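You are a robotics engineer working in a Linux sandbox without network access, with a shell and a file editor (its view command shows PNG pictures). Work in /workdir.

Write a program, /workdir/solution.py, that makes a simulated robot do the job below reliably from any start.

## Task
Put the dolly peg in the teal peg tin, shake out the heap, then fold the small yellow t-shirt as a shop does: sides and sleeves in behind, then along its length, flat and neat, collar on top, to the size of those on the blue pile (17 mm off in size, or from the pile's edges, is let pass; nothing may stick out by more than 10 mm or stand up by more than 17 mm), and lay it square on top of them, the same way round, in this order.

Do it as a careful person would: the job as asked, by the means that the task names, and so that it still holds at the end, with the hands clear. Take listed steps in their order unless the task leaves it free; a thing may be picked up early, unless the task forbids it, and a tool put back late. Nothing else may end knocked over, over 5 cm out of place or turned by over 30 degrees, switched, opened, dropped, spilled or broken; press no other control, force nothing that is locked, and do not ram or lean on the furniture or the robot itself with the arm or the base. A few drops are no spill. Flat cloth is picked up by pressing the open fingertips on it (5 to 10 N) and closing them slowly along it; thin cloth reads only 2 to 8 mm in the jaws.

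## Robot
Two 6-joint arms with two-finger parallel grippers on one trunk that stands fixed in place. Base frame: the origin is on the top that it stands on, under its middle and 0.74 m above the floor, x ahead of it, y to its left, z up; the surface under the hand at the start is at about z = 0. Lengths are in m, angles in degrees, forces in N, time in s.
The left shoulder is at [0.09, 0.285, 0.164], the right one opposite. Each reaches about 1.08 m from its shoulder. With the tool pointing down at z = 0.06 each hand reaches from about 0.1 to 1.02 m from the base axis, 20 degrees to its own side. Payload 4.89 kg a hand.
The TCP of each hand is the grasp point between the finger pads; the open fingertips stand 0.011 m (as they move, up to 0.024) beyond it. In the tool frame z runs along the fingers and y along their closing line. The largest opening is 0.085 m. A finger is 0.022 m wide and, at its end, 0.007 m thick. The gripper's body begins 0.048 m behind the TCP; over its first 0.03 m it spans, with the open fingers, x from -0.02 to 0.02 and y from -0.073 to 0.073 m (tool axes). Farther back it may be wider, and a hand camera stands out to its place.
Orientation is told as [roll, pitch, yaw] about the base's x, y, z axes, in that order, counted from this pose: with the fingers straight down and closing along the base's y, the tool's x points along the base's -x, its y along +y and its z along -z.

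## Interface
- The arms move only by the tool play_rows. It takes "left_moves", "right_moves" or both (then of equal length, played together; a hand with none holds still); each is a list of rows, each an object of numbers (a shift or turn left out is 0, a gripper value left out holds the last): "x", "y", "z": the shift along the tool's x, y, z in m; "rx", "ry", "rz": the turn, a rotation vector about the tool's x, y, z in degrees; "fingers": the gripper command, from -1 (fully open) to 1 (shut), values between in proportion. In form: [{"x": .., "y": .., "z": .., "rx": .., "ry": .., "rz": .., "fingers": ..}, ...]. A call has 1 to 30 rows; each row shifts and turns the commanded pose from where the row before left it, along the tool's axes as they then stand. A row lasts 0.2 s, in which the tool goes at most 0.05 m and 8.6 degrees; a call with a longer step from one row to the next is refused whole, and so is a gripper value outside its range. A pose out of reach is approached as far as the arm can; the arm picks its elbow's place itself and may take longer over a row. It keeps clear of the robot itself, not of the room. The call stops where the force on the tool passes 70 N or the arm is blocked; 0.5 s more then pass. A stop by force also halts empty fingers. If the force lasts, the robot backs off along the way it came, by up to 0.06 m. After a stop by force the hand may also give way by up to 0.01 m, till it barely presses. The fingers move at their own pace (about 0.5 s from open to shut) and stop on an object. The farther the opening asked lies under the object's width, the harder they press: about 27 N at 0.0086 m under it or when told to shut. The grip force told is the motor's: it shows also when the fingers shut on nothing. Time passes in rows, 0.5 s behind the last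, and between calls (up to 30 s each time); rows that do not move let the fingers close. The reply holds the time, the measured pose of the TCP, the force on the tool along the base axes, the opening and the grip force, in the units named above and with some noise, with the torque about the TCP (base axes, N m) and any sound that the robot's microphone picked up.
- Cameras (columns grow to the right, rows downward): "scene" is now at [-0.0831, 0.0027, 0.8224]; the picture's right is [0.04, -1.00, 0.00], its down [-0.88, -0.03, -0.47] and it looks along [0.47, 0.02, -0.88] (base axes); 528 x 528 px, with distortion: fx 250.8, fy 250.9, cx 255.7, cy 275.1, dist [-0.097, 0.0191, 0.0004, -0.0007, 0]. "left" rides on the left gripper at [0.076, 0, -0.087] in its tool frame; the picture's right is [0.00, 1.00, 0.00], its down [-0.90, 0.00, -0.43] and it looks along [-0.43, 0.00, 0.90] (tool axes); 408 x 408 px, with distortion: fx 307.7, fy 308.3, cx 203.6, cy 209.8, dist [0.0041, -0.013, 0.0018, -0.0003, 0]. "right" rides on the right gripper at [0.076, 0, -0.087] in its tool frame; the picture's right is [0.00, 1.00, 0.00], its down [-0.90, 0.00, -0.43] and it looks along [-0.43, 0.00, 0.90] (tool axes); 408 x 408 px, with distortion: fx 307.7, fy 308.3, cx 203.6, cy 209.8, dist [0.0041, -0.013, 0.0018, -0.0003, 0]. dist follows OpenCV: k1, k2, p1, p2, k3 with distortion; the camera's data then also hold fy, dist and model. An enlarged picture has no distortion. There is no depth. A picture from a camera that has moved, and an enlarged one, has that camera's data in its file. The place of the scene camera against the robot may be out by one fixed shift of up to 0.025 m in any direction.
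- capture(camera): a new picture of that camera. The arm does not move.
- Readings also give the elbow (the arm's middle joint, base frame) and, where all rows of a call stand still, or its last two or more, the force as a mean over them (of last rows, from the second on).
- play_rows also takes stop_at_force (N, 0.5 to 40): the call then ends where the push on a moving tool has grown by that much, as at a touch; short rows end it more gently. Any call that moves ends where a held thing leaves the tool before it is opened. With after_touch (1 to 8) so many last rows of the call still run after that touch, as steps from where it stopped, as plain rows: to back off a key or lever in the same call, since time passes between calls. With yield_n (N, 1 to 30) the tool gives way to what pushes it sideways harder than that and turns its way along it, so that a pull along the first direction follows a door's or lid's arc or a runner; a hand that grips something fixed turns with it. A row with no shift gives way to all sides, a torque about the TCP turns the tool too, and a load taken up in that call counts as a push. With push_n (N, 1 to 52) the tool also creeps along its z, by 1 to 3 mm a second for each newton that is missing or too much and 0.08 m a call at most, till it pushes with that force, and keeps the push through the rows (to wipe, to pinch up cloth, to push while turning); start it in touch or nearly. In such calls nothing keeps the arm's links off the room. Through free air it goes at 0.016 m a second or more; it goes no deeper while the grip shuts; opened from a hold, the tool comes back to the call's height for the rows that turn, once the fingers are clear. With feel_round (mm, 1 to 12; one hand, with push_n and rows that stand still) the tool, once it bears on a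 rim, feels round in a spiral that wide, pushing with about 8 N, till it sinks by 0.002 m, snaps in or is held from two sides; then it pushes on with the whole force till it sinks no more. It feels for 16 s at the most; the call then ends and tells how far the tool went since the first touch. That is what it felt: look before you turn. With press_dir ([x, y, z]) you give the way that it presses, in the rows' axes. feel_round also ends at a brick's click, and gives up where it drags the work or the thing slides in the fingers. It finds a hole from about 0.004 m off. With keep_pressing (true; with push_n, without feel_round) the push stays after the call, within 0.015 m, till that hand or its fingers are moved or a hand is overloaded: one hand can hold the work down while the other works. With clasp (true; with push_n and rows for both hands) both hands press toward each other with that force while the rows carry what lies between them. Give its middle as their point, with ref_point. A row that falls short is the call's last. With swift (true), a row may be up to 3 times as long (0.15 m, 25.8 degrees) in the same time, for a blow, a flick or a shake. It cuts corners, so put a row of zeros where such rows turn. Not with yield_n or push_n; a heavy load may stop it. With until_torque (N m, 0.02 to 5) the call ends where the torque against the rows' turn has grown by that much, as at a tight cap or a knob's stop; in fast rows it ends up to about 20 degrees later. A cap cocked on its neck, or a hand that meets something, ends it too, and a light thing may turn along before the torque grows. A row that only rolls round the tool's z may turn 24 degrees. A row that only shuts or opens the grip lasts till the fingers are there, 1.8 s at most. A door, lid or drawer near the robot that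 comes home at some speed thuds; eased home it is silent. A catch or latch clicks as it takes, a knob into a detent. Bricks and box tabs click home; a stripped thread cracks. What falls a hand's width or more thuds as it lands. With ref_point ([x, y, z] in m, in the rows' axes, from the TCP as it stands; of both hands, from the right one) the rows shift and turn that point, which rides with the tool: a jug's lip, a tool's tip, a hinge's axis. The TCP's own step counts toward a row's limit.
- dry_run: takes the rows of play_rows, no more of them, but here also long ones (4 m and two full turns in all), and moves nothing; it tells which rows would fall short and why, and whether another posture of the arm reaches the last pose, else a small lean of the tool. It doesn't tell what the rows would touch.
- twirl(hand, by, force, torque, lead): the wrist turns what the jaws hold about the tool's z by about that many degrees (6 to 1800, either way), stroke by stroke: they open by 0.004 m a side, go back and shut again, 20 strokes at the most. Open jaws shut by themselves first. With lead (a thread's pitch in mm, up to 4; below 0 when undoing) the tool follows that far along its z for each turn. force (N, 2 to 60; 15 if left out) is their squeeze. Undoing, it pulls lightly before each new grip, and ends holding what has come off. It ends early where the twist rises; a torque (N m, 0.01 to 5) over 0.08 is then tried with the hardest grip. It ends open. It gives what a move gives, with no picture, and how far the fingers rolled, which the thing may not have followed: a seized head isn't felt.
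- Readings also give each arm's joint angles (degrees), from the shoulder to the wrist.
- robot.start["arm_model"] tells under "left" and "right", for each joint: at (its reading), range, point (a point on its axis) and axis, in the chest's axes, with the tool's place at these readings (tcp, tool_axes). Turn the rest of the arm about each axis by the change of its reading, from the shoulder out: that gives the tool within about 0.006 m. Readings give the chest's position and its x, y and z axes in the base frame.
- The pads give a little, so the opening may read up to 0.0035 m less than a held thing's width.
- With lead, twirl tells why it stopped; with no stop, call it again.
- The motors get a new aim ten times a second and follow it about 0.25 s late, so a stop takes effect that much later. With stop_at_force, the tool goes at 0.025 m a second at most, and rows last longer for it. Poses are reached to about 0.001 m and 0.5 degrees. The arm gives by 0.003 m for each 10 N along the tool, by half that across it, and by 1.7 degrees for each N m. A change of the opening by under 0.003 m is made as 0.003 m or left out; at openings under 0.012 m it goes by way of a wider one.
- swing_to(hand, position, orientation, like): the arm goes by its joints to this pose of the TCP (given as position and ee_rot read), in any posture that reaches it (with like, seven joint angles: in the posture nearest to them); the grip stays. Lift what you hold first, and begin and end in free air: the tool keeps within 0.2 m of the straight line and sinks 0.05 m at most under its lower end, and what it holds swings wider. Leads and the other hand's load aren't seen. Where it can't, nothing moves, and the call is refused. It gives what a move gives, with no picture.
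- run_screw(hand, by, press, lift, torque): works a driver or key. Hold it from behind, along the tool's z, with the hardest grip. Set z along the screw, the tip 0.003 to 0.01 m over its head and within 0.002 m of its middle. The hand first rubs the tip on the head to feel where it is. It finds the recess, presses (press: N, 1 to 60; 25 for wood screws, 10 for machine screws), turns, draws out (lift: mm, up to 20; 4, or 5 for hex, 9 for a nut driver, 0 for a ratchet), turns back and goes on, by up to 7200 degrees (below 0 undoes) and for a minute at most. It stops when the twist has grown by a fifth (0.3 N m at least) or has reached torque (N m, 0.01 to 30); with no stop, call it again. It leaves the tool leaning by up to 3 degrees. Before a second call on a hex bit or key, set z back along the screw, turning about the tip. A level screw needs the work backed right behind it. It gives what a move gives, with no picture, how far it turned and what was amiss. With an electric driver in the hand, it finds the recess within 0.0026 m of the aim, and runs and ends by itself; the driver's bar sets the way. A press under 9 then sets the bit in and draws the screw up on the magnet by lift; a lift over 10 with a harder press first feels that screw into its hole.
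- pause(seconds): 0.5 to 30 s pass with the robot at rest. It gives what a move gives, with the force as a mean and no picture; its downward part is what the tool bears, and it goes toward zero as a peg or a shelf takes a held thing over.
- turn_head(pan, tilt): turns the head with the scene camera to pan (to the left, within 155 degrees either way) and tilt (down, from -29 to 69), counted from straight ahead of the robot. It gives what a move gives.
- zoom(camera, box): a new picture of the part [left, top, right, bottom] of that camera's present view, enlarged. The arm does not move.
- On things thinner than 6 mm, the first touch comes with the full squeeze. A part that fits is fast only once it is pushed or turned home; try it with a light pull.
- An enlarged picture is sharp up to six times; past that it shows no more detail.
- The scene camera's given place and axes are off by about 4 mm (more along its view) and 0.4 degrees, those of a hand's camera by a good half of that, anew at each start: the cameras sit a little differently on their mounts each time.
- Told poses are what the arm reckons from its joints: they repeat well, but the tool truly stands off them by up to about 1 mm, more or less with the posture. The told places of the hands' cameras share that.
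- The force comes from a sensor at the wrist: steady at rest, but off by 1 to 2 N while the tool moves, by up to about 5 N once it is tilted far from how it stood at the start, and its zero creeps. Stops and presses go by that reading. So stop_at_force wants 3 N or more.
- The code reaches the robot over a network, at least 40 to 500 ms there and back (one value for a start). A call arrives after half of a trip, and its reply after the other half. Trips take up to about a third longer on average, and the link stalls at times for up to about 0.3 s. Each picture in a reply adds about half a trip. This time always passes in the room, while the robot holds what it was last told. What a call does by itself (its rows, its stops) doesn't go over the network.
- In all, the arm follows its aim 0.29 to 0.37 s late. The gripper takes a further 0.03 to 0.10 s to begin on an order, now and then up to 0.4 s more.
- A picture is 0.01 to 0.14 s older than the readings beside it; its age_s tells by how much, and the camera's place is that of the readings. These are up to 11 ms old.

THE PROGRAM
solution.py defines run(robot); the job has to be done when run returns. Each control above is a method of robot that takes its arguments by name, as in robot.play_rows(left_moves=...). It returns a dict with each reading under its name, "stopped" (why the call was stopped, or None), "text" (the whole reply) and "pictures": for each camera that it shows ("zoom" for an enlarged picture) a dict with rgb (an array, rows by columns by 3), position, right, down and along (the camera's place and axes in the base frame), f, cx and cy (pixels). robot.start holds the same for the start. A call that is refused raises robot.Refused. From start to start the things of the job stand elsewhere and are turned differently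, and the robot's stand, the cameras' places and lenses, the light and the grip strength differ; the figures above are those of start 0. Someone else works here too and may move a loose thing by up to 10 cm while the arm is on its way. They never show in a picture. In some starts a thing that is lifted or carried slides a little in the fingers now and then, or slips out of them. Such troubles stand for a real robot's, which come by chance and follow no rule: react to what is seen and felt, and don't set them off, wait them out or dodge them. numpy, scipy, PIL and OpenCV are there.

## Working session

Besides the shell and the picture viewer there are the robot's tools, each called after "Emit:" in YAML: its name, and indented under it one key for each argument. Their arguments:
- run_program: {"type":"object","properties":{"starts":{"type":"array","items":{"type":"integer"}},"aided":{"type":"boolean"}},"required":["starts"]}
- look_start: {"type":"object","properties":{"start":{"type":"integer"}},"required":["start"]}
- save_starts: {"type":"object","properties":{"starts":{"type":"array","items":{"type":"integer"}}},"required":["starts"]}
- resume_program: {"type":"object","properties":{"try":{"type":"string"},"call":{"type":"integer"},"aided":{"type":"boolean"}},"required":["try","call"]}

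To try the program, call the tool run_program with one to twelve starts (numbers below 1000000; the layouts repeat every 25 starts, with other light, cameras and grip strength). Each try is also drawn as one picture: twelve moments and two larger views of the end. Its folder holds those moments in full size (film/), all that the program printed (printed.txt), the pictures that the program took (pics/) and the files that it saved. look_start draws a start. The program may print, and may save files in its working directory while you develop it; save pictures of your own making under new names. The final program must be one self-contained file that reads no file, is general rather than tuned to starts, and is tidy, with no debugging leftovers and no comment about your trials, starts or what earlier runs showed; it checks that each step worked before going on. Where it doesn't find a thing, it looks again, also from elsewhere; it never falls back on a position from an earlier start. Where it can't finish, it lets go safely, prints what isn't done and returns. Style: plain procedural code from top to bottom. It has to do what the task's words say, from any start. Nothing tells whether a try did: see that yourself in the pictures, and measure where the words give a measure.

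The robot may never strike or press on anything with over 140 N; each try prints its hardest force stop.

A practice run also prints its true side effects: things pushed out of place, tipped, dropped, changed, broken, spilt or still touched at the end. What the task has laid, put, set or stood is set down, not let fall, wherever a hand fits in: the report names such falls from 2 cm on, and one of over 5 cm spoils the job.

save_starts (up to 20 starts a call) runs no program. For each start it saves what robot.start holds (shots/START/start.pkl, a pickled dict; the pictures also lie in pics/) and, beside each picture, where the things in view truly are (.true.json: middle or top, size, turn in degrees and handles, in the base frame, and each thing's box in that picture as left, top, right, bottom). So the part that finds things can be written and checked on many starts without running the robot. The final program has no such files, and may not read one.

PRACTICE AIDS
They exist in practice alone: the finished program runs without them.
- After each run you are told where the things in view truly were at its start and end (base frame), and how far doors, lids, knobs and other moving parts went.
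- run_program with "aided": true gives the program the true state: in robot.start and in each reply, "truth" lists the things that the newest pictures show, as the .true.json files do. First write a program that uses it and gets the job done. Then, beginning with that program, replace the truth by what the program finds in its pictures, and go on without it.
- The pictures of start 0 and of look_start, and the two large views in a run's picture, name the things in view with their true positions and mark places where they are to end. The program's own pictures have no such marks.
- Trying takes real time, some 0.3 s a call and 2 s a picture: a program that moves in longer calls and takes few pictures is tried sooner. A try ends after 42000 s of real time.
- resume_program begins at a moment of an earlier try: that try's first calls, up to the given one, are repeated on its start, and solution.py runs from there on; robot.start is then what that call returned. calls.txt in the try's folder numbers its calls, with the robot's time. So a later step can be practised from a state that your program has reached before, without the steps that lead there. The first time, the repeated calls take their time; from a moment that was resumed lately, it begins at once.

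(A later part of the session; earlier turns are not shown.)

View /workdir/tmp/c.png

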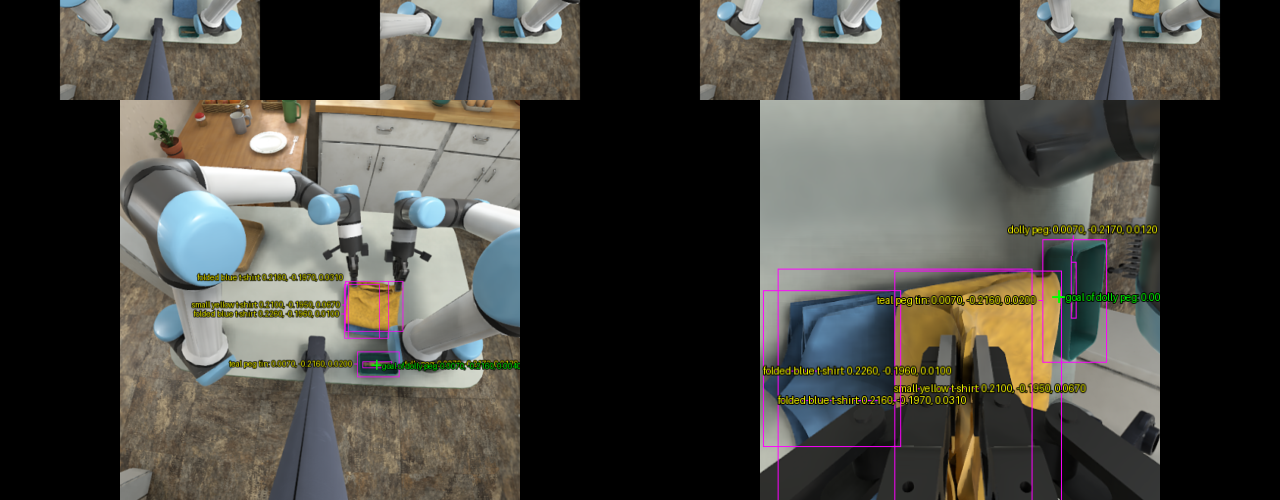

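```bash
cd /workdir && wc -l p*.py e.py dev.py && cat p1_motion.py p2_sight.py
```

```text
  191 p1_motion.py
  183 p2_sight.py
  121 p3_shirt.py
  412 p4_cloth.py
  176 p5_peg.py
   10 pegrun.py
  164 e.py
   50 dev.py
 1307 total
import numpy as np
import cv2
from scipy import ndimage, spatial
from scipy.spatial.transform import Rotation

HANDS = ('left', 'right')
SIDE = {'left': 1, 'right': -1}
OTHER = {'left': 'right', 'right': 'left'}
OPEN = 0.085
TIP = 0.023         # from the TCP to the ends of the nearly shut fingers
WRIST = 0.265       # from the fingertips to the wrist
NOW = {'reply': None, 'aim': {}, 'mount': {}, 'room': None}


class Trouble(Exception):
    """A step did not go as planned."""


# ---------------------------------------------------------------- plane geometry

def unit(v):
    return np.asarray(v, float) / max(np.linalg.norm(v), 1e-9)


def heading(degrees):
    return np.array([np.cos(np.radians(degrees)), np.sin(np.radians(degrees))])


def bearing(v):
    return float(np.degrees(np.arctan2(v[1], v[0])))


def wrapped(degrees):
    return (degrees + 180) % 360 - 180


def frame_of(pose):
    """A pose is (x, y, direction of the collar). Rows: across the shirt (u) and down its length (v)."""
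    return np.array([heading(pose[2] - 90), -heading(pose[2])])


def on_table(pose, uv):
    return np.asarray(pose[:2]) + np.asarray(uv, float) @ frame_of(pose)


def on_shirt(pose, xy):
    return (np.asarray(xy, float) - pose[:2]) @ frame_of(pose).T


# ---------------------------------------------------------------- moving the hands

def stance(xy, z, yaw, width, lean=(0.0, 0.0)):
    """Place of the fingertips, yaw, lean (degrees, toward where the fingers point) and opening."""
    return np.array([xy[0], xy[1], z, yaw, lean[0], lean[1], width], float)


def varied(s, xy=None, z=None, yaw=None, width=None, lean=None):
    return stance(s[:2] if xy is None else xy, s[2] if z is None else z, s[3] if yaw is None else yaw,
                  s[6] if width is None else width, s[4:6] if lean is None else lean)


def tool_axes(s):
    turn = Rotation.from_rotvec([s[5], -s[4], 0], degrees=True) * Rotation.from_euler('z', s[3], degrees=True)
    return turn.as_matrix() * [-1, 1, -1]


def heard(reply):
    if 'left_position' in reply:
        NOW['reply'] = reply
    return reply


def opening(hand):
    return NOW['reply'][hand + '_grip_width']


def stance_of(tip, axes, width):
    lean = np.degrees(np.arccos(np.clip(-axes[2, 2], -1, 1))) * unit(axes[:2, 2])
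    yaw = bearing(-(Rotation.from_rotvec([-lean[1], lean[0], 0], degrees=True).as_matrix() @ axes)[:2, 0])
    return stance(tip, tip[2], yaw, width, lean)


def leaning(xy, z, yaw, pitch, roll, width):
    """Stance whose tool is pitched about its closing line and then rolled about the level line through the jaws."""
    return stance_of(np.r_[xy, z], Rotation.from_euler('ZXY', [yaw, roll, pitch], degrees=True).as_matrix() * [-1, 1, -1], width)


def standing(hand):
    """The hand's stance now; the orientation last asked for is kept where the reading agrees with it."""
    axes = Rotation.from_euler('xyz', NOW['reply'][hand + '_ee_rot'], degrees=True).as_matrix() * [-1, 1, -1]
    s, aim = stance_of(NOW['reply'][hand + '_position'] + TIP * axes[:, 2], axes, opening(hand)), NOW['aim'].get(hand)
    if aim is not None:
        s[6] = aim[6]
        if not NOW['reply'].get('stopped') and abs(wrapped(aim[3] - s[3])) + np.linalg.norm(aim[4:6] - s[4:6]) < 2:
            s[3:6] = aim[3:6]
    return s


def arm_heading(hand, s):
    wrist = s[:2] - WRIST * tool_axes(s)[:2, 2] - [0.06, 0.42 * SIDE[hand]]
    return bearing(wrist) + SIDE[hand] * np.degrees(np.arcsin(min(0.127 / np.linalg.norm(wrist), 1)))


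def wrist_roll(hand, s):
    return wrapped(s[3] - arm_heading(hand, s))


def easy_yaw(hand, xy, yaw):
    """That yaw or its opposite, whichever rolls the wrist less."""
    return yaw if abs(wrist_roll(hand, stance(xy, 0, yaw, 0))) <= 90 else yaw + 180


def fingers(width):
    return float(np.clip(1 - 2 * width / OPEN, -1, 1))


def row_between(a, b):
    before, after = tool_axes(a), tool_axes(b)
    shift = before.T @ (b[:3] - a[:3] - TIP * (after[:, 2] - before[:, 2]))
    return np.r_[shift, Rotation.from_matrix(before.T @ after).as_rotvec(degrees=True)]


def as_row(numbers):
    return dict(zip(('x', 'y', 'z', 'rx', 'ry', 'rz'), np.round(numbers, 6).tolist()))


def rows_along(ways, step, turn):
    """Rows that take the hands through their stances in time with each other."""
    rows = {hand: [] for hand in ways}
    last = {hand: standing(hand) for hand in ways}
    for index in range(max(len(way) for way in ways.values())):
        legs, count = {}, 1
        for hand, way in ways.items():
            a, b = last[hand].copy(), way[min(index, len(way) - 1)].copy()
            a[3], b[3] = (arm_heading(hand, s) + wrist_roll(hand, s) for s in (a, b))
            parts = np.array([row_between(a + (b - a) * k / 4, a + (b - a) * (k + 1) / 4) for k in range(4)])
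            size = max(np.linalg.norm(parts[:, :3], axis=1).max() / step, np.linalg.norm(parts[:, 3:], axis=1).max() / turn)
            count = max(count, int(np.ceil(4 * size)))
            legs[hand], last[hand] = (a, b), b
        for hand, (a, b) in legs.items():
            for k in range(count):
                rows[hand].append(as_row(row_between(a + (b - a) * k / count, a + (b - a) * (k + 1) / count)))
            if abs(b[6] - a[6]) > 0.0005:
                rows[hand][-count]['fingers'] = fingers(b[6])
    return rows


def play(robot, rows, **options):
    reply = heard(robot.play_rows(**{hand + '_moves': r for hand, r in rows.items()}, **options))
    trace(reply, rows)
    return reply


def move(robot, ways, step=0.048, turn=8.2, **options):
    """Takes the hands along their ways and makes sure that they arrived."""
    rows = rows_along(ways, step, turn)
    total = len(next(iter(rows.values())))
    for first in range(0, total, 30):
        reply = play(robot, {hand: r[first:first + 30] for hand, r in rows.items()}, **options)
        if reply['stopped'] or 'out of reach' in reply['text']:
            for hand in ways:
                NOW['aim'].pop(hand, None)
            if 'stop_at_force' in options and 'as was asked' in (reply['stopped'] or ''):
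                return
            raise Trouble(reply['stopped'] or 'a pose was out of reach')
    for hand, way in ways.items():
        NOW['aim'][hand] = way[-1].copy()
        if np.linalg.norm(standing(hand)[:3] - way[-1][:3]) > 0.02:
            raise Trouble('the %s hand did not get where it was sent' % hand)


def in_reach(robot, ways):
    rows = rows_along(ways, 0.3, 60)
    text = robot.dry_run(**{hand + '_moves': r for hand, r in rows.items()})['text']
    say('   dry:', text[:170].replace('\n', ' '))
    return 'every row is in reach' in text


def over(hand, goal, clear=0.08):
    """A way through free air: up, across and down to the goal."""
    start = standing(hand)
    return [varied(start, z=max(start[2], clear)), varied(goal, z=max(goal[2], clear)), goal]


def parked(hand):
    return stance((0.42, 0.48 * SIDE[hand]), 0.25, 0, OPEN)


def travel(robot, goals, clear=0.08):
    """Brings hands to their goals; one that has no goal gets out of the way."""
    move(robot, {hand: over(hand, goals.get(hand, parked(hand)), clear) for hand in HANDS})


# ---------------------------------------------------------------- seeing

CELL = 0.0015
MAP_ORIGIN = np.array([-0.12, -0.75])
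MAP_SHAPE = (680, 950)


def project(pic, points):
    d = np.asarray(points, np.float32) - np.asarray(pic['position'], np.float32)
    depth = np.maximum(d @ np.asarray(pic['along'], np.float32), 1e-3)
    x, y = d @ np.asarray(pic['right'], np.float32) / depth, d @ np.asarray(pic['down'], np.float32) / depth
    if pic.get('dist') is not None:
        k1, k2, p1, p2, k3 = map(float, pic['dist'])
        r2 = np.minimum(x * x + y * y, 2.5)
        s = 1 + r2 * (k1 + r2 * (k2 + r2 * k3))
        x, y = x * s + 2 * p1 * x * y + p2 * (r2 + 2 * x * x), y * s + p1 * (r2 + 2 * y * y) + 2 * p2 * x * y
    return np.stack([pic['cx'] + pic['f'] * x, pic['cy'] + pic.get('fy', pic['f']) * y], -1).astype(np.float32)


def to_cell(xy):
    return (np.asarray(xy, float) - MAP_ORIGIN) / CELL


def to_xy(cell):
    return MAP_ORIGIN + CELL * np.asarray(cell, float)


def value_at(image, xy):
    cells = np.clip(np.round(to_cell(xy)).astype(int), 0, np.array(MAP_SHAPE) - 1)
    return image[cells[..., 0], cells[..., 1]]


def top_view(pic, z=0.003):
    """The picture redrawn as a map of the plane at that height."""
    xy = to_xy(np.stack(np.mgrid[0:MAP_SHAPE[0]:5, 0:MAP_SHAPE[1]:5] + 2.0, -1))
    uv = project(pic, np.concatenate([xy, np.full_like(xy[..., :1], z)], -1))
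    uv = cv2.resize(uv, MAP_SHAPE[::-1], interpolation=cv2.INTER_LINEAR)
    return cv2.remap(np.ascontiguousarray(pic['rgb']), uv[..., 0], uv[..., 1], cv2.INTER_LINEAR)


def table_white(view):
    px = view[::4, ::4].reshape(-1, 3).astype(np.float32)
    px = px[px.min(1) > 0.72 * px.max(1)]
    px = px[px.sum(1) > 0.6 * np.percentile(px.sum(1), 95)]
    return np.median(px, 0)


def ratios(view, white=None):
    """Blue to green, green to red and brightness, all 1 on the bare table."""
    white = table_white(view) if white is None else white
    c = (cv2.GaussianBlur(view.astype(np.float32), (0, 0), 0.7) + 3) / (white + 3)
    return c[..., 2] / c[..., 1], c[..., 1] / c[..., 0], c[..., 1]


def largest(mask):
    labels, count = ndimage.label(mask)
    return labels == 1 + np.argmax(np.bincount(labels.ravel())[1:]) if count else mask


def grown(mask, cells):
    return cv2.dilate(mask.astype(np.uint8), cv2.getStructuringElement(cv2.MORPH_ELLIPSE, (2 * cells + 1,) * 2)) > 0


def area(mask):
    return mask.sum() * CELL ** 2


def shirt_mask(view, white=None):
    bg, gr, light = ratios(view, white)
    core = (bg < 0.58) & (gr > 0.66) & (gr < 1.05) & (light > 0.3)
    core[int(to_cell((0.8, 0))[0]):] = False
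    core = largest(ndimage.binary_opening(core, iterations=2))
    return ndimage.binary_fill_holes(ndimage.binary_propagation(core, mask=core | (bg < 0.68) & grown(core, 3)))


def pile_mask(view, white):
    bg, gr, _ = ratios(view, white)
    return ndimage.binary_fill_holes(largest(ndimage.binary_opening((bg > 1.17) & (gr > 1.2), iterations=2)))


def outline(mask):
    if area(mask) < 0.002:
        raise Trouble('what was looked for is not in the picture')
    contours, _ = cv2.findContours(mask.astype(np.uint8), cv2.RETR_EXTERNAL, cv2.CHAIN_APPROX_NONE)
    return to_xy(max(contours, key=cv2.contourArea)[:, 0, ::-1])


def rim(points, step=0.003):
    """Evenly spaced points of a closed line, with their outward normals."""
    closed = np.vstack([points, points[:1]])
    run = np.r_[0, np.cumsum(np.linalg.norm(np.diff(closed, axis=0), axis=1))]
    p = np.stack([np.interp(np.arange(0, run[-1], step), run, closed[:, k]) for k in (0, 1)], 1)
    if np.sum(p[:, 0] * np.roll(p[:, 1], -1) - p[:, 1] * np.roll(p[:, 0], -1)) < 0:
        p = p[::-1]
    t = np.roll(p, -2, 0) - np.roll(p, 2, 0)
    t /= np.maximum(np.linalg.norm(t, axis=1, keepdims=True), 1e-9)
    return p, np.stack([t[:, 1], -t[:, 0]], 1)


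def joined(half, other):
    """Closed line of one half and the mirror image of another."""
    return np.vstack([half, np.array(other)[::-1] * [-1, 1]])


def settle_pose(shape, edge, pose):
    """Draws the shape's outline onto the seen one; gives the pose and how well each of its points lies."""
    (q, m), (p, n) = shape, edge
    tree = spatial.cKDTree(np.c_[p, 0.02 * n])
    pose = np.array(pose, float)
    for reach in (0.015, 0.01, 0.007, 0.005, 0.005):
        x, normal = on_table(pose, q), m @ frame_of(pose)
        gap, j = tree.query(np.c_[x, 0.02 * normal])
        weight = np.exp(-0.25 * (gap / (reach + 0.003)) ** 2) * (gap < 3 * reach + 0.005)
        arm = x - x.mean(0)
        a = np.c_[normal, arm[:, 0] * normal[:, 1] - arm[:, 1] * normal[:, 0]] * weight[:, None]
        b = np.sum((p[j] - x) * normal, 1) * weight
        dx, dy, turn = np.linalg.solve(a.T @ a + np.diag([0.1, 0.1, 0.002]), a.T @ b)
        arm = pose[:2] - x.mean(0)
        pose += [dx - turn * arm[1], dy + turn * arm[0], np.degrees(turn)]
    gap, _ = tree.query(np.c_[on_table(pose, q), 0.02 * m @ frame_of(pose)])
    return pose, np.exp(-0.5 * (gap / 0.009) ** 2)


def find_pose(shape, edge, worth):
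    """Best lie of the shape on the seen outline, which may show only a part of it."""
    (q, m), (p, n) = shape, edge
    found = []
    for angle in range(0, 360, 6):
        frame = frame_of((0, 0, angle))
        i, j = np.nonzero((m[::2] @ frame) @ n[::2].T > 0.93)
        cells = np.round((p[::2][j] - (q[::2] @ frame)[i] - p.mean(0)) / 0.008).astype(int) + 100
        votes = np.bincount(np.clip(cells, 0, 199) @ [200, 1], worth[::2][i], 40000).reshape(200, 200)
        votes = cv2.GaussianBlur(votes.astype(np.float32), (0, 0), 1.0)
        best = np.unravel_index(np.argmax(votes), votes.shape)
        found.append((votes[best], np.r_[p.mean(0) + (np.array(best) - 100) * 0.008, angle]))
    fits = [settle_pose(shape, edge, pose) for _, pose in sorted(found, key=lambda f: -f[0])[:12]]
    return max(fits, key=lambda fit: fit[1] @ worth)


def inward_from(mask, tip, reach=0.035):
    points = to_xy(np.argwhere(mask))
    return unit(points[np.linalg.norm(points - tip, axis=1) < reach].mean(0) - tip)


def corners_of(mask):
    return cv2.approxPolyDP(cv2.convexHull(outline(mask).astype(np.float32)), 0.012, True)[:, 0].astype(float)


def farthest(points, places):
    """The one of the points that lies farthest from those places and leaves room for the fingers."""
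    gaps = np.min([np.linalg.norm(points - place, axis=1) for place in places], 0)
    return points[np.argmax(gaps - 10 * np.maximum(0.03 - value_at(NOW['room'], points).min(1), 0))]


def viewpoint(xy, height, slant=0.0, reverse=False):
    """Stance whose camera, at that height, sees the place clear of the fingers, slanting away from the robot."""
    s = stance((0, 0), 0, 180 * reverse, OPEN, (slant + (15.0 if reverse else -15.0), 0))
    s[:3] = [xy[0] - height * np.tan(np.radians(slant)), xy[1], height] - tool_axes(s) @ [0.076, 0, -0.087 - TIP]
    return s


def trued(pic, camera):
    """The picture with its camera's axes put right."""
    names = ('right', 'down', 'along')
    axes = NOW['mount'].get(camera, np.eye(3)) @ np.array([pic[name] for name in names])
    return dict(pic, **dict(zip(names, axes)))


def picture(robot, camera):
    pic = trued(heard(robot.capture(camera=camera))['pictures'][camera], camera)
    tr()
    return pic


def close_up(robot, camera, pic, point, size):
    """Enlarged picture of a square of that size round the point."""
    middle = project(pic, point)
    half = min(0.5 * size * pic['f'] / np.linalg.norm(np.asarray(point) - pic['position']), len(pic['rgb']) / 2)
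    middle = np.clip(middle, half, len(pic['rgb']) - half)
    box = [int(v) for v in np.r_[middle - half, middle + half]]
    return trued(heard(robot.zoom(camera=camera, box=box))['pictures']['zoom'], camera)
```

```bash
cd /workdir && cat p4_cloth.py
```

```text
# ---------------------------------------------------------------- handling cloth

LENGTH = 0.428          # of the shirt, from the tips of the collar to the hem
HALF_BODY = 0.153
HALF_SHIRT = [(0.012, 0.012), (0.033, 0.008), (0.052, 0.0), (0.064, 0.013), (0.133, 0.045), (0.19, 0.08),
              (0.243, 0.12), (0.19, 0.195), (HALF_BODY, 0.183), (HALF_BODY, LENGTH)]
FOLDED_WIDTH, FOLDED_LENGTH = 0.189, 0.229
HALF_STRIP = HALF_SHIRT[:4] + [(FOLDED_WIDTH / 2, 0.027), (FOLDED_WIDTH / 2, LENGTH)]
HALF_PACKET = HALF_STRIP[:5] + [(FOLDED_WIDTH / 2, FOLDED_LENGTH)]
SHIRT, STRIP, PACKET = (rim(joined(half, half)) for half in (HALF_SHIRT, HALF_STRIP, HALF_PACKET))
FOLDED_ONCE = {1: rim(joined(HALF_STRIP, HALF_SHIRT)), -1: rim(joined(HALF_SHIRT, HALF_STRIP))}
SPREAD = rim(np.array([(-0.03, -0.04), (0.27, 0.09), (0.27, 0.34), (-0.03, 0.47)]))
FINGER_ROOM = np.array([(-0.15, 0.026), (-0.15, 0.066), (-0.145, 0.125), (-0.15, 0.39), (-0.15, 0.435), (0.29, 0.105), (0.29, 0.135),
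                        (0.19, 0.41), (0.09, -0.015), (-0.09, -0.015), (0.09, 0.46), (-0.09, 0.46)])
PILE_TOP = 0.042
AIRY = np.array([0.47, 0.0])        # over the free middle of the table
OVERVIEW = (0.445, 0.0), 0.63, 18


def holds(hand):
    return opening(hand) > 0.0012


def check_hold(*hands):
    if not all(holds(hand) for hand in hands):
        raise Trouble('the cloth is not in the fingers')


def slide_of(s, still):
    """How far the hand goes along its closing line as it shuts, so that the finger toward that direction stands still."""
    return 0.5 * s[6] * np.round(tool_axes(s)[:2, 1] @ still)


def poised(s, still, thickness):
    """The open hand just over the cloth, before a pinch that is to end at the stance."""
    line, start = tool_axes(s)[:, 1], s.copy()
    start[:3] += [0, 0, max(thickness, (s[6] + 0.007) * abs(line[2])) + 0.005] - slide_of(s, still) * line
    return start


def pinch(robot, grips, others=None, thickness=0.003, least=0.0012, curl=0):
    """Presses the open fingertips on the cloth and closes them along it, till each hand has at least so much of it.

    A grip is a stance and a direction: the finger on that side stays on the stance's place and the other one
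    comes to it, so that the cloth on that side is not pulled along. With no direction both fingers move."""
    travel(robot, {**(others or {}), **{hand: poised(*grip, thickness) for hand, grip in grips.items()}})
    for attempt in range(3):
        rows = {}
        for hand, (s, still) in grips.items():
            miss = tool_axes(s).T @ (poised(s, still, thickness) - standing(hand))[:3] + [0, 0, 0.005]
            slide = {'y': float(slide_of(s, still) / 4)}
            rows[hand] = [dict(zip('xyz', miss.tolist())), {'z': 0.0}, {'z': 0.0}, {'z': 0.0}, slide]
            closing = row_between(s, varied(s, lean=s[4:6] + curl / 3 * still)) + [0, slide['y'], 0, 0, 0, 0]
            rows[hand] += [dict(as_row(closing), fingers=fingers(s[6] * part)) for part in (0.75, 0.5, 0.25)] + [{'fingers': 1.0}]
        stopped = play(robot, rows, push_n=7)['stopped']
        for hand, (s, _) in grips.items():
            NOW['aim'][hand] = varied(s, width=0)
        move(robot, {hand: [varied(s, z=s[2] + 0.012, width=0)] for hand, (s, _) in grips.items()})
        say('GRIP', attempt, least, [(hand, round(s[6], 3), opening(hand)) for hand, (s, _) in grips.items()])
        grips = {hand: (varied(s, s[:2] + 0.004 * still, width=s[6] + 0.008), still)
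                 for hand, (s, still) in grips.items() if stopped or opening(hand) < least}
        if not grips:
            return
        starts = {hand: poised(*grip, thickness) for hand, grip in grips.items()}
        move(robot, {hand: [varied(standing(hand), z=s[2] - 0.004, width=0.02), varied(s, z=s[2] - 0.004), s] for hand, s in starts.items()})
    raise Trouble('the fingers do not get hold of the cloth')


def spot_within(mask, corner):
    return corner + 0.018 * inward_from(mask, corner)


def survey(robot, others=None):
    """Picture of the work place from above, with the shirt's mask; the room round it is noted."""
    travel(robot, {'left': viewpoint(*OVERVIEW), **(others or {})})
    pic = picture(robot, 'left')
    mask = shirt_mask(top_view(pic))
    NOW['room'] = free_room(pic, mask)
    return pic, mask


def shake(robot, stances):
    bobs = (-0.08, -0.08, 0.01, 0.01, -0.08, -0.08, 0, 0)
    move(robot, {hand: [varied(s, z=s[2] + bob) for bob in bobs] for hand, s in stances.items()}, step=0.14, swift=True)


def find_shirt(robot):
    """The place where the shirt is widest, with its mask."""
    for hand, xy in (('left', (0.2, 0.17)), ('left', (0.42, 0)), ('right', (0.25, -0.25)), ('right', (0.45, -0.4)), ('left', (0.4, 0.35))):
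        travel(robot, {hand: viewpoint(xy, 0.52, 8)})
        mask = shirt_mask(top_view(picture(robot, hand), 0.03))
        if area(mask) > 0.008:
            depth = ndimage.distance_transform_edt(mask)
            cells = np.argwhere(depth > 0.6 * depth.max())
            return to_xy(cells[np.argmin(np.linalg.norm(cells - cells.mean(0), axis=1))])
    raise Trouble('the shirt is nowhere to be seen')


def hoist(robot):
    """Takes the top of the heap, shakes it out and trails it over the free part of the table."""
    spot = find_shirt(robot)
    say('HEAP', spot.round(3))
    hand, rise, fall = ('left', (0.5, 0.14), (0.52, -0.3)) if spot[1] > -0.05 else ('right', (0.53, -0.3), (0.52, 0.14))
    travel(robot, {hand: stance(spot, 0.1 if hand == 'right' else 0.08, 0, 0.04)}, 0.14)
    for z in (0.07, 0.052, 0.034, 0):
        move(robot, {hand: [stance(spot, z, 0, 0.04)]}, stop_at_force=3)
        if NOW['reply']['stopped'] or not z:
            pinch(robot, {hand: (varied(standing(hand), width=0.04), np.zeros(2))})
        else:
            move(robot, {hand: [stance(spot, z, 0, 0)]})
        if holds(hand):
            break
    high, end = stance(rise, 0.47, 0, 0), stance(fall, 0.012, 0, 0)
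    move(robot, {hand: [stance(spot + 0.04 * unit(AIRY - spot), 0.26 if hand == 'left' else 0.4, 0, 0), high]})
    shake(robot, {hand: high})
    check_hold(hand)
    move(robot, {hand: [end, varied(end, width=0.05)]})


def bar(middle, z, line, lean=(0.0, 0.0), splay=0.0):
    """The taut line between the hands: its middle, height, direction to the left hand, and how the hands lean."""
    return np.array([middle[0], middle[1], z, line, lean[0], lean[1], splay], float)


def end_of(b, hand, span):
    pitch, roll = SIDE[hand] * b[6] - b[4:6] @ heading(b[3]), b[4:6] @ heading(b[3] + 90)
    return leaning(b[:2] + SIDE[hand] * span / 2 * heading(b[3]), b[2] + 0.011 * np.sin(np.radians(abs(pitch))), b[3], pitch, roll, 0)


def ways_along(route, span, turns=None):
    return turned({hand: [end_of(b, hand, span) for b in route] for hand in HANDS}, turns or dict.fromkeys(HANDS, 0))


def turned(ways, turns):
    return {hand: [varied(s, yaw=s[3] + turns[hand]) for s in way] for hand, way in ways.items()}


def easy_turns(ways):
    """Turns of the hands against the line that point their cameras apart, if the wrists allow it."""
    turns = {'left': 180, 'right': 0}
    for hand, way in turned(ways, turns).items():
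        rolls = np.unwrap([wrist_roll(hand, s) for s in way], period=360)
        turns[hand] += 180 * (np.abs(rolls).max() > 160)
    return turns


def clearance(s):
    """How far the fingertips and the knuckles are from the other things on the table."""
    spots = [(x, y * (s[6] / 2 + out), -back) for x in (-0.011, 0.011) for y in (-1, 1) for out, back in ((0.007, 0), (0.028, 0.04))]
    spots = s[:3] + spots @ tool_axes(s).T
    return np.where(spots[:, 2] > 0.05, 1, value_at(NOW['room'], spots[:, :2])[:, 0]).min()


def all_in_reach(robot, ways, width=0.04, still=(0, 0)):
    """Whether the hands can pinch at the start of their ways and follow them, clear of the other things."""
    ways = {hand: over(hand, poised(varied(way[0], width=width), still, 0)) + way for hand, way in ways.items()}
    say('   clear', [round(min(clearance(s) for s in way[2:]), 3) for way in ways.values()])
    return all(clearance(s) > 0 for way in ways.values() for s in way[2:]) and in_reach(robot, ways)


def line_between(spots):
    gap = spots['left'] - spots['right']
    return (spots['left'] + spots['right']) / 2, (bearing(gap) + 90) % 360 - 90, np.linalg.norm(gap)


def left_first(a, b):
    """Whether the first of two spots is the one for the left hand."""
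    outward = sum(unit((a + b) / 2 - [0.06, 0.42 * side]) for side in (1, -1))
    return wrapped(bearing(a - b) - bearing(outward)) > 0


def shared_out(pair, to_left):
    return dict(zip(HANDS, pair if to_left else pair[::-1]))


def places(points, angles, ample, handled, beside=()):
    """For each direction of the collar the pose in which the cloth's points have most room, the best first.

    The handled points are kept within the reach of both arms; the points beside it are where fingers will go."""
    middles = np.stack(np.mgrid[0.36:0.62:0.005, -0.2:0.18:0.005], -1).reshape(-1, 2)
    found = []
    for rank, angle in enumerate(angles):
        necks, frame = middles + LENGTH / 2 * heading(angle), frame_of((0, 0, angle))
        clear = value_at(NOW['room'], necks[:, None] + points @ frame).min((1, 2))
        for point in beside:
            clear = np.minimum(clear, value_at(NOW['room'], necks + point @ frame)[:, 0])
        reach = np.linalg.norm(np.abs(necks[:, None] + handled @ frame) - [0.06, -0.42], axis=2).max(1)
        scores = np.minimum(clear, ample) - 0.05 * np.linalg.norm(middles - AIRY, axis=1) - 0.002 * rank - 0.3 * np.maximum(reach - 0.785, 0)
        if clear[np.argmax(scores)] > -0.01:
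            found.append((scores.max(), np.r_[necks[np.argmax(scores)], angle]))
    say('places', [(round(s, 3), p.round(2).tolist()) for s, p in found])
    return [pose for _, pose in sorted(found, key=lambda f: -f[0])]


def stroked(way, onward, length=0.036):
    """The way, and then: the fingers open, stroke the cloth that they held out flat, and rise."""
    last = varied(way[-1], width=0.03)
    away = varied(last, last[:2] + length * onward, last[2] + 0.001, lean=last[4:6] - onward * (onward @ last[4:6]))
    return way + [last, last, away, varied(away, z=away[2] + 0.04)]


def put_down(robot, ways, step):
    """Follows stroked ways, and makes sure that the cloth was held until the fingers opened."""
    move(robot, {hand: way[:-4] for hand, way in ways.items()}, step=step)
    check_hold(*HANDS)
    move(robot, {hand: way[-4:] for hand, way in ways.items()}, step=0.025)


def plan_trail(robot, spots, layings, depth, longest, leans):
    """The first of the layings that the arms can do, with the routes of the line between the hands up and down.

    A laying is the shirt's pose to be, the line's middle at the end and the way that it goes."""
    middle, line, _ = line_between(spots)
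    for target, end, onward in layings:
        rise = [bar(middle, z, line) for z in (0.0, 0.06)] + [bar((middle + AIRY) / 2, 0.65 * depth, line)]
        rise += [bar(AIRY, depth + 0.01, angle) for angle in np.linspace(line, target[2], 2 + int(abs(line - target[2]) // 35))[1:]]
        for lean in leans:
            path = ((depth + 0.02, depth, 25), (depth - 0.08, depth - 0.11, 25), (0.015, 0.028, lean), (0, 0.028, lean), (0, 0.012, lean))
            fall = [bar(end - back * onward, z, target[2], -by * onward) for back, z, by in path]
            turns = easy_turns(ways_along(rise + fall, longest))
            ways = ways_along(rise[:1] + rise[2:] + fall[:2] + fall[-1:], longest + 0.01, turns)
            if all_in_reach(robot, {hand: stroked(way, onward, 0.055) for hand, way in ways.items()}):
                return target, onward, rise, fall, turns
    raise Trouble('the hands cannot reach all the way with the shirt')


def trail_out(robot, spots, layings, depth, longest=None, leans=(25, 8), holding=None):
    """Pinches the shirt at two spots, lifts it by the line between them and trails it out on the table.

    It hangs so deep; where a longest span is given it is drawn taut first. A hand may be holding its spot already."""
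    span = line_between(spots)[2]
    target, onward, rise, fall, turns = plan_trail(robot, spots, layings, depth, longest or span, leans)
    width, least = (0.04, 0.0012) if longest else (0.046, 0.0027)
    grips = {hand: (varied(way[0], width=width), np.zeros(2)) for hand, way in ways_along(rise, span, turns).items() if hand not in (holding or {})}
    pinch(robot, grips, holding, least=least)
    move(robot, ways_along(rise[1:], span, turns))
    check_hold(*HANDS)
    if longest:
        move(robot, ways_along(rise[-1:], longest + 0.04, turns), step=0.005, stop_at_force=3)
        span = np.linalg.norm((standing('left') - standing('right'))[:2]) - 0.01
    else:
        span += 0.004
    snap(robot, 'hang')
    put_down(robot, {hand: stroked(way, onward, 0.045) for hand, way in ways_along(fall, span, turns).items()}, 0.045)
    return target


def spread(robot, mask, corner):
    """Lays the shirt out between a corner and the end farthest from it; unless that lies free, it is hung out first."""
    far = farthest(corners_of(mask), [corner])
    pair, holding = (spot_within(mask, far), spot_within(mask, corner)), None
    if np.linalg.norm(far - corner) > 0.43:
        spots = shared_out(pair, left_first(*pair))
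    else:
        grip = stance(pair[1], 0, easy_yaw('right', pair[1], bearing(pair[1] - corner)), 0.04)
        pinch(robot, {'right': (grip, np.zeros(2))})
        high, held = stance((0.47, 0.09), 0.53, 90, 0, (12, 15)), stance((0.55, -0.53), 0.05, 90, 0)
        move(robot, {'right': [varied(grip, (grip[:2] + high[:2]) / 2, 0.22, width=0), high, held]})
        check_hold('right')
        holding = {'right': held}
        pic, mask = survey(robot, holding)
        spots = {'left': spot_within(mask, farthest(outline(mask), [held[:2]])), 'right': held[:2]}
        keep('trail', top_view(pic), [spots['left']])
    targets = places(SPREAD[0][::6], (148, 142, 154, 135), 0.02, np.array([(0.15, LENGTH / 2)]))
    trail_out(robot, spots, [(t, on_table(t, (0, LENGTH / 2)), -frame_of(t)[0]) for t in targets], 0.29, 0.49, (5,), holding)


def hem_corner(pose, mask, side):
    edge = outline(mask)
    return edge[np.argmax(on_shirt(pose, edge) @ [side, 1])]


def lay_open(robot, pose, mask, side, flip):
    """Lifts the shirt by the shoulder and the hem's corner of one side and trails it out, turned over if asked."""
    edge = outline(mask)
    top = edge[np.argmin(np.linalg.norm(edge - on_table(pose, (side * 0.133, 0.045)), axis=1))]
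    spots = {'left': top + 0.018 * frame_of(pose)[1], 'right': spot_within(mask, hem_corner(pose, mask, side))}
    held = -side if flip else side
    points = SHIRT[0][held * SHIRT[0][:, 0] < 0.18][::6]
    targets = places(points, (110, 100, 120, 90, 130, 80), 0.04, np.array([(0, LENGTH / 2)]))
    trail_out(robot, spots, [(t, on_table(t, (held * 0.128, 0.235)), held * frame_of(t)[0]) for t in targets], 0.385, 0.38)


def fold_first_side(robot, pose, mask, side):
    """Lifts the open shirt, front up, along one fold, so that this side drops behind, and trails it out front down."""
    half = FOLDED_WIDTH / 2 - 0.0025
    corner = on_shirt(pose, hem_corner(pose, mask, side))
    spots = {'left': on_table(pose, (side * half, 0.046)), 'right': on_table(pose, corner - [side * (HALF_BODY - half + 0.007), 0.015])}
    targets = places(FOLDED_ONCE[-side][0][::6], (125, 135, 115, 145, 105, 155), 0.025, STRIP[0][::6], FINGER_ROOM * [side, 1])
    return trail_out(robot, spots, [(t, on_table(t, (-side * (half - 0.02), 0.229)), -side * frame_of(t)[0]) for t in targets], 0.335)


def fold_over(robot, edges, goals, inward, width, gap, thickness, landing, least, curl=0):
    """Takes two places on the cloth's edge from outside and carries them over to their goals.

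    The outer fingers begin a gap beyond the edge; the thickness is the cloth's there, the landing its height at the goals."""
    to_left = left_first(*edges)
    line = bearing(inward) + 90 * np.sign(wrapped(bearing(edges[0] - edges[1]) - bearing(inward))) * (1 if to_left else -1)
    tilt = np.degrees(thickness / width)
    splays = (0, 10, 18) if np.linalg.norm(edges[0] - edges[1]) > 0.2 else (6, 12, 18, 26)
    for splay, heel in sorted(((splay, heel) for splay in splays for heel in (0, 8, -8, 16, -16)), key=lambda c: c[0] + abs(c[1])):
        ways = {}
        for hand, (edge, goal) in shared_out(list(zip(edges, goals)), to_left).items():
            start, end = edge + (width - gap) * inward, goal - (width - gap) * inward
            radius = np.linalg.norm(end - start) / 2
            arc = ((0, 0, tilt), (0.05, 0.25 * radius + 0.008, tilt), (0.5, 0.85 * radius + landing / 2, 0),
                   (0.9, 0.25 * radius + landing + 0.006, -25), (1, landing + 0.008, -25))
            route = [bar(start + part * (end - start), z, line, lean * inward + heel * heading(line), splay) for part, z, lean in arc]
            ways[hand] = stroked([end_of(b, hand, 0) for b in route], inward)
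        ways = turned(ways, easy_turns(ways))
        if all_in_reach(robot, ways, width + 0.02, inward):
            break
    else:
        raise Trouble('the hands cannot reach all the way through the fold')
    say('splay', splay, 'heel', heel)
    pinch(robot, {hand: (varied(way[0], width=width), inward) for hand, way in ways.items()}, thickness=thickness, least=least, curl=curl)
    snap(robot, 'pinched')
    put_down(robot, {hand: way[1:] for hand, way in ways.items()}, 0.03)


def edges_of(pose, mask, levels, axis=1):
    """Least and greatest u of the cloth at each level of v; with axis 0 the other way round."""
    uv = on_shirt(pose, outline(mask))
    found = [uv[np.abs(uv[:, axis] - level) < 0.004, 1 - axis] for level in levels]
    return np.array([(f.min(), f.max()) if len(f) else (np.nan, np.nan) for f in found])


def fold_second_side(robot, pose, mask, side):
    """Folds the open side over by its sleeve and its hem's corner, to the pile's width from the first fold."""
    levels = np.arange(0.05, 0.41, 0.02)
    first = np.polyfit(levels, edges_of(pose, mask, levels)[:, int(side < 0)], 1)
    uv = on_shirt(pose, outline(mask))
    corner = on_shirt(pose, hem_corner(pose, mask, side))
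    hem = corner[1] - 0.016
    spots = np.array([uv[np.argmax(side * uv[:, 0])], (edges_of(pose, mask, [hem])[0, int(side > 0)], hem)])
    creases = np.polyval(first, spots[:, 1]) + side * (FOLDED_WIDTH - np.array([0.009, 0.02]))
    goals = np.c_[2 * creases - spots[:, 0] + side * 0.004, spots[:, 1]]
    say('spots', spots.round(3).tolist(), 'goals', goals.round(3).tolist())
    fold_over(robot, on_table(pose, spots), on_table(pose, goals), -side * frame_of(pose)[0], 0.028, 0.004, 0.003, 0.006, 0.0012)


def fold_hem_up(robot, pose, mask):
    """Folds the strip along its length: the hem goes to just below the shoulders."""
    sides = edges_of(pose, mask, [LENGTH - 0.03])[0]
    across = sides + [0.02, -0.02]
    middle = edges_of(pose, mask, [0.05, 0.07, 0.09]).mean()
    spots = np.c_[across, edges_of(pose, mask, across, 0)[:, 1]]
    goals = np.c_[across - across.mean() + middle, [0.032, 0.032]]
    say('spots', spots.round(3).tolist(), 'goals', goals.round(3).tolist())
    fold_over(robot, on_table(pose, spots), on_table(pose, goals), -frame_of(pose)[1], 0.044, 0.005, 0.005, 0.01, 0.0027, 12)


def lay_on_pile(robot, pose, mask, pile):
    """Lifts the folded shirt by its shoulders and its hem together and trails it onto the pile, which turns its front up.

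    Both hands heel by the same angle all the way, so that the right arm's shoulder stays clear of the pile."""
    width, thickness = 0.054, 0.009
    across = edges_of(pose, mask, [0.05, 0.07]).mean(0) + [0.02, -0.02]
    level = edges_of(pose, mask, across, 0)[:, 0].mean() - 0.006 + width
    length = edges_of(pose, mask, across * 0.7, 0)[:, 1].mean()
    span, down, onward = np.ptp(across), frame_of(pose)[1], -frame_of(pile)[1]
    line, last_line = pose[2] % 360 - 90, pile[2] + 90
    hang, end = length - level + VAR['more'], level - VAR['more'] + (FOLDED_LENGTH - length) / 2
    high, near, tilt = PILE_TOP + hang + 0.04, end + hang + VAR['early'], np.degrees(thickness / width)
    say('across', across.round(3), 'level %.3f length %.3f' % (level, length))
    steps = [(on_table(pose, (across.mean(), v)), z, line, lean) for v, z, lean in ((level, 0, tilt), (level + 0.01, 0.04, tilt), (length - 0.02, hang + 0.015, 0))]
    steps += [(AIRY - [0.05, 0.04], high, (line + last_line) / 2, 0), (on_table(pile, (0, 0)), high, last_line, 0)]
    steps += [(on_table(pile, (0, near)), high - 0.015, last_line, 10)] * 3
    for part, height, lean in ((0, 1.03, 10), (0.15, 0.98, 16), (0.36, 0.81, 26), (0.62, 0.55, 38), (0.85, 0.3, 50), (1, 0.024 / hang, 56)):
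        steps += [(on_table(pile, (0, near + part * (end - near))), PILE_TOP + height * hang, last_line, lean * 0.85)]
    steps += [(on_table(pile, (0, end - by)), PILE_TOP + z, last_line, 56 * 0.85) for by, z in ((0, 0.024), (0, 0.024), (0.06, 0.03), (0.07, 0.08))]
    for heel, splay in [(heel, splay) for heel in (0, 10, 18, 26, 34) for splay in (3, 10, 18)]:
        route = [bar(xy, z, angle, (1 if k < 3 else -1) * lean * heading(angle - 90) - heel * heading(angle), splay) for k, (xy, z, angle, lean) in enumerate(steps)]
        ways = {hand: way[:-4] + [varied(s, width=0.024) for s in way[-4:]] for hand, way in ways_along(route, span + 0.004).items()}
        ways = turned(ways, easy_turns(ways))
        clear = arm_heading('right', ways['right'][8]) > 15 or heel > 25
        if clear and all_in_reach(robot, {hand: [way[k] for k in (0, 2, 3, 4, 8, 11, 13, 17)] for hand, way in ways.items()}, width, down):
            break
    else:
        raise Trouble('the hands cannot reach all the way to the pile')
    say('splay', splay, 'heel', heel)
    pinch(robot, {hand: (varied(way[0], width=width), down) for hand, way in ways.items()}, thickness=thickness, least=0.0045)
    move(robot, {hand: way[1:5] for hand, way in ways.items()}, step=0.04)
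    check_hold(*HANDS)
    snap(robot, 'carry'); tr()
    put_down(robot, {hand: way[5:] for hand, way in ways.items()}, 0.03)


def pat(robot, spots):
    """Presses the cloth on the pile down at those places; the hand leans away from the robot."""
    for yaw, pitch in ((45, 20), (30, 28), (60, 28), (45, 36), (15, 36)):
        downs = [leaning(spot, PILE_TOP + 0.009 + 0.0002 * pitch, yaw, pitch, 0, 0.026) for spot in spots]
        if in_reach(robot, {'right': over('right', downs[0], 0.1) + downs}):
            break
    else:
        return
    say('pat', yaw, pitch)
    travel(robot, {'right': varied(downs[0], z=0.1)})
    for down in downs:
        up = varied(down, z=0.1)
        move(robot, {'right': [up, up, down] + [down] * 3 + [up]}, step=0.03, turn=8)


def bulges(xy, heights):
    """Places where the cloth stands well over the rest of it, the highest first."""
    rise, spots = heights - np.nanmedian(heights), []
    while np.nanmax(rise) > 0.007 and len(spots) < 6:
        spots.append(xy.reshape(-1, 2)[np.nanargmax(rise)])
        rise = np.where(np.linalg.norm(xy - spots[-1], axis=2) < 0.04, 0, rise)
    return spots
```

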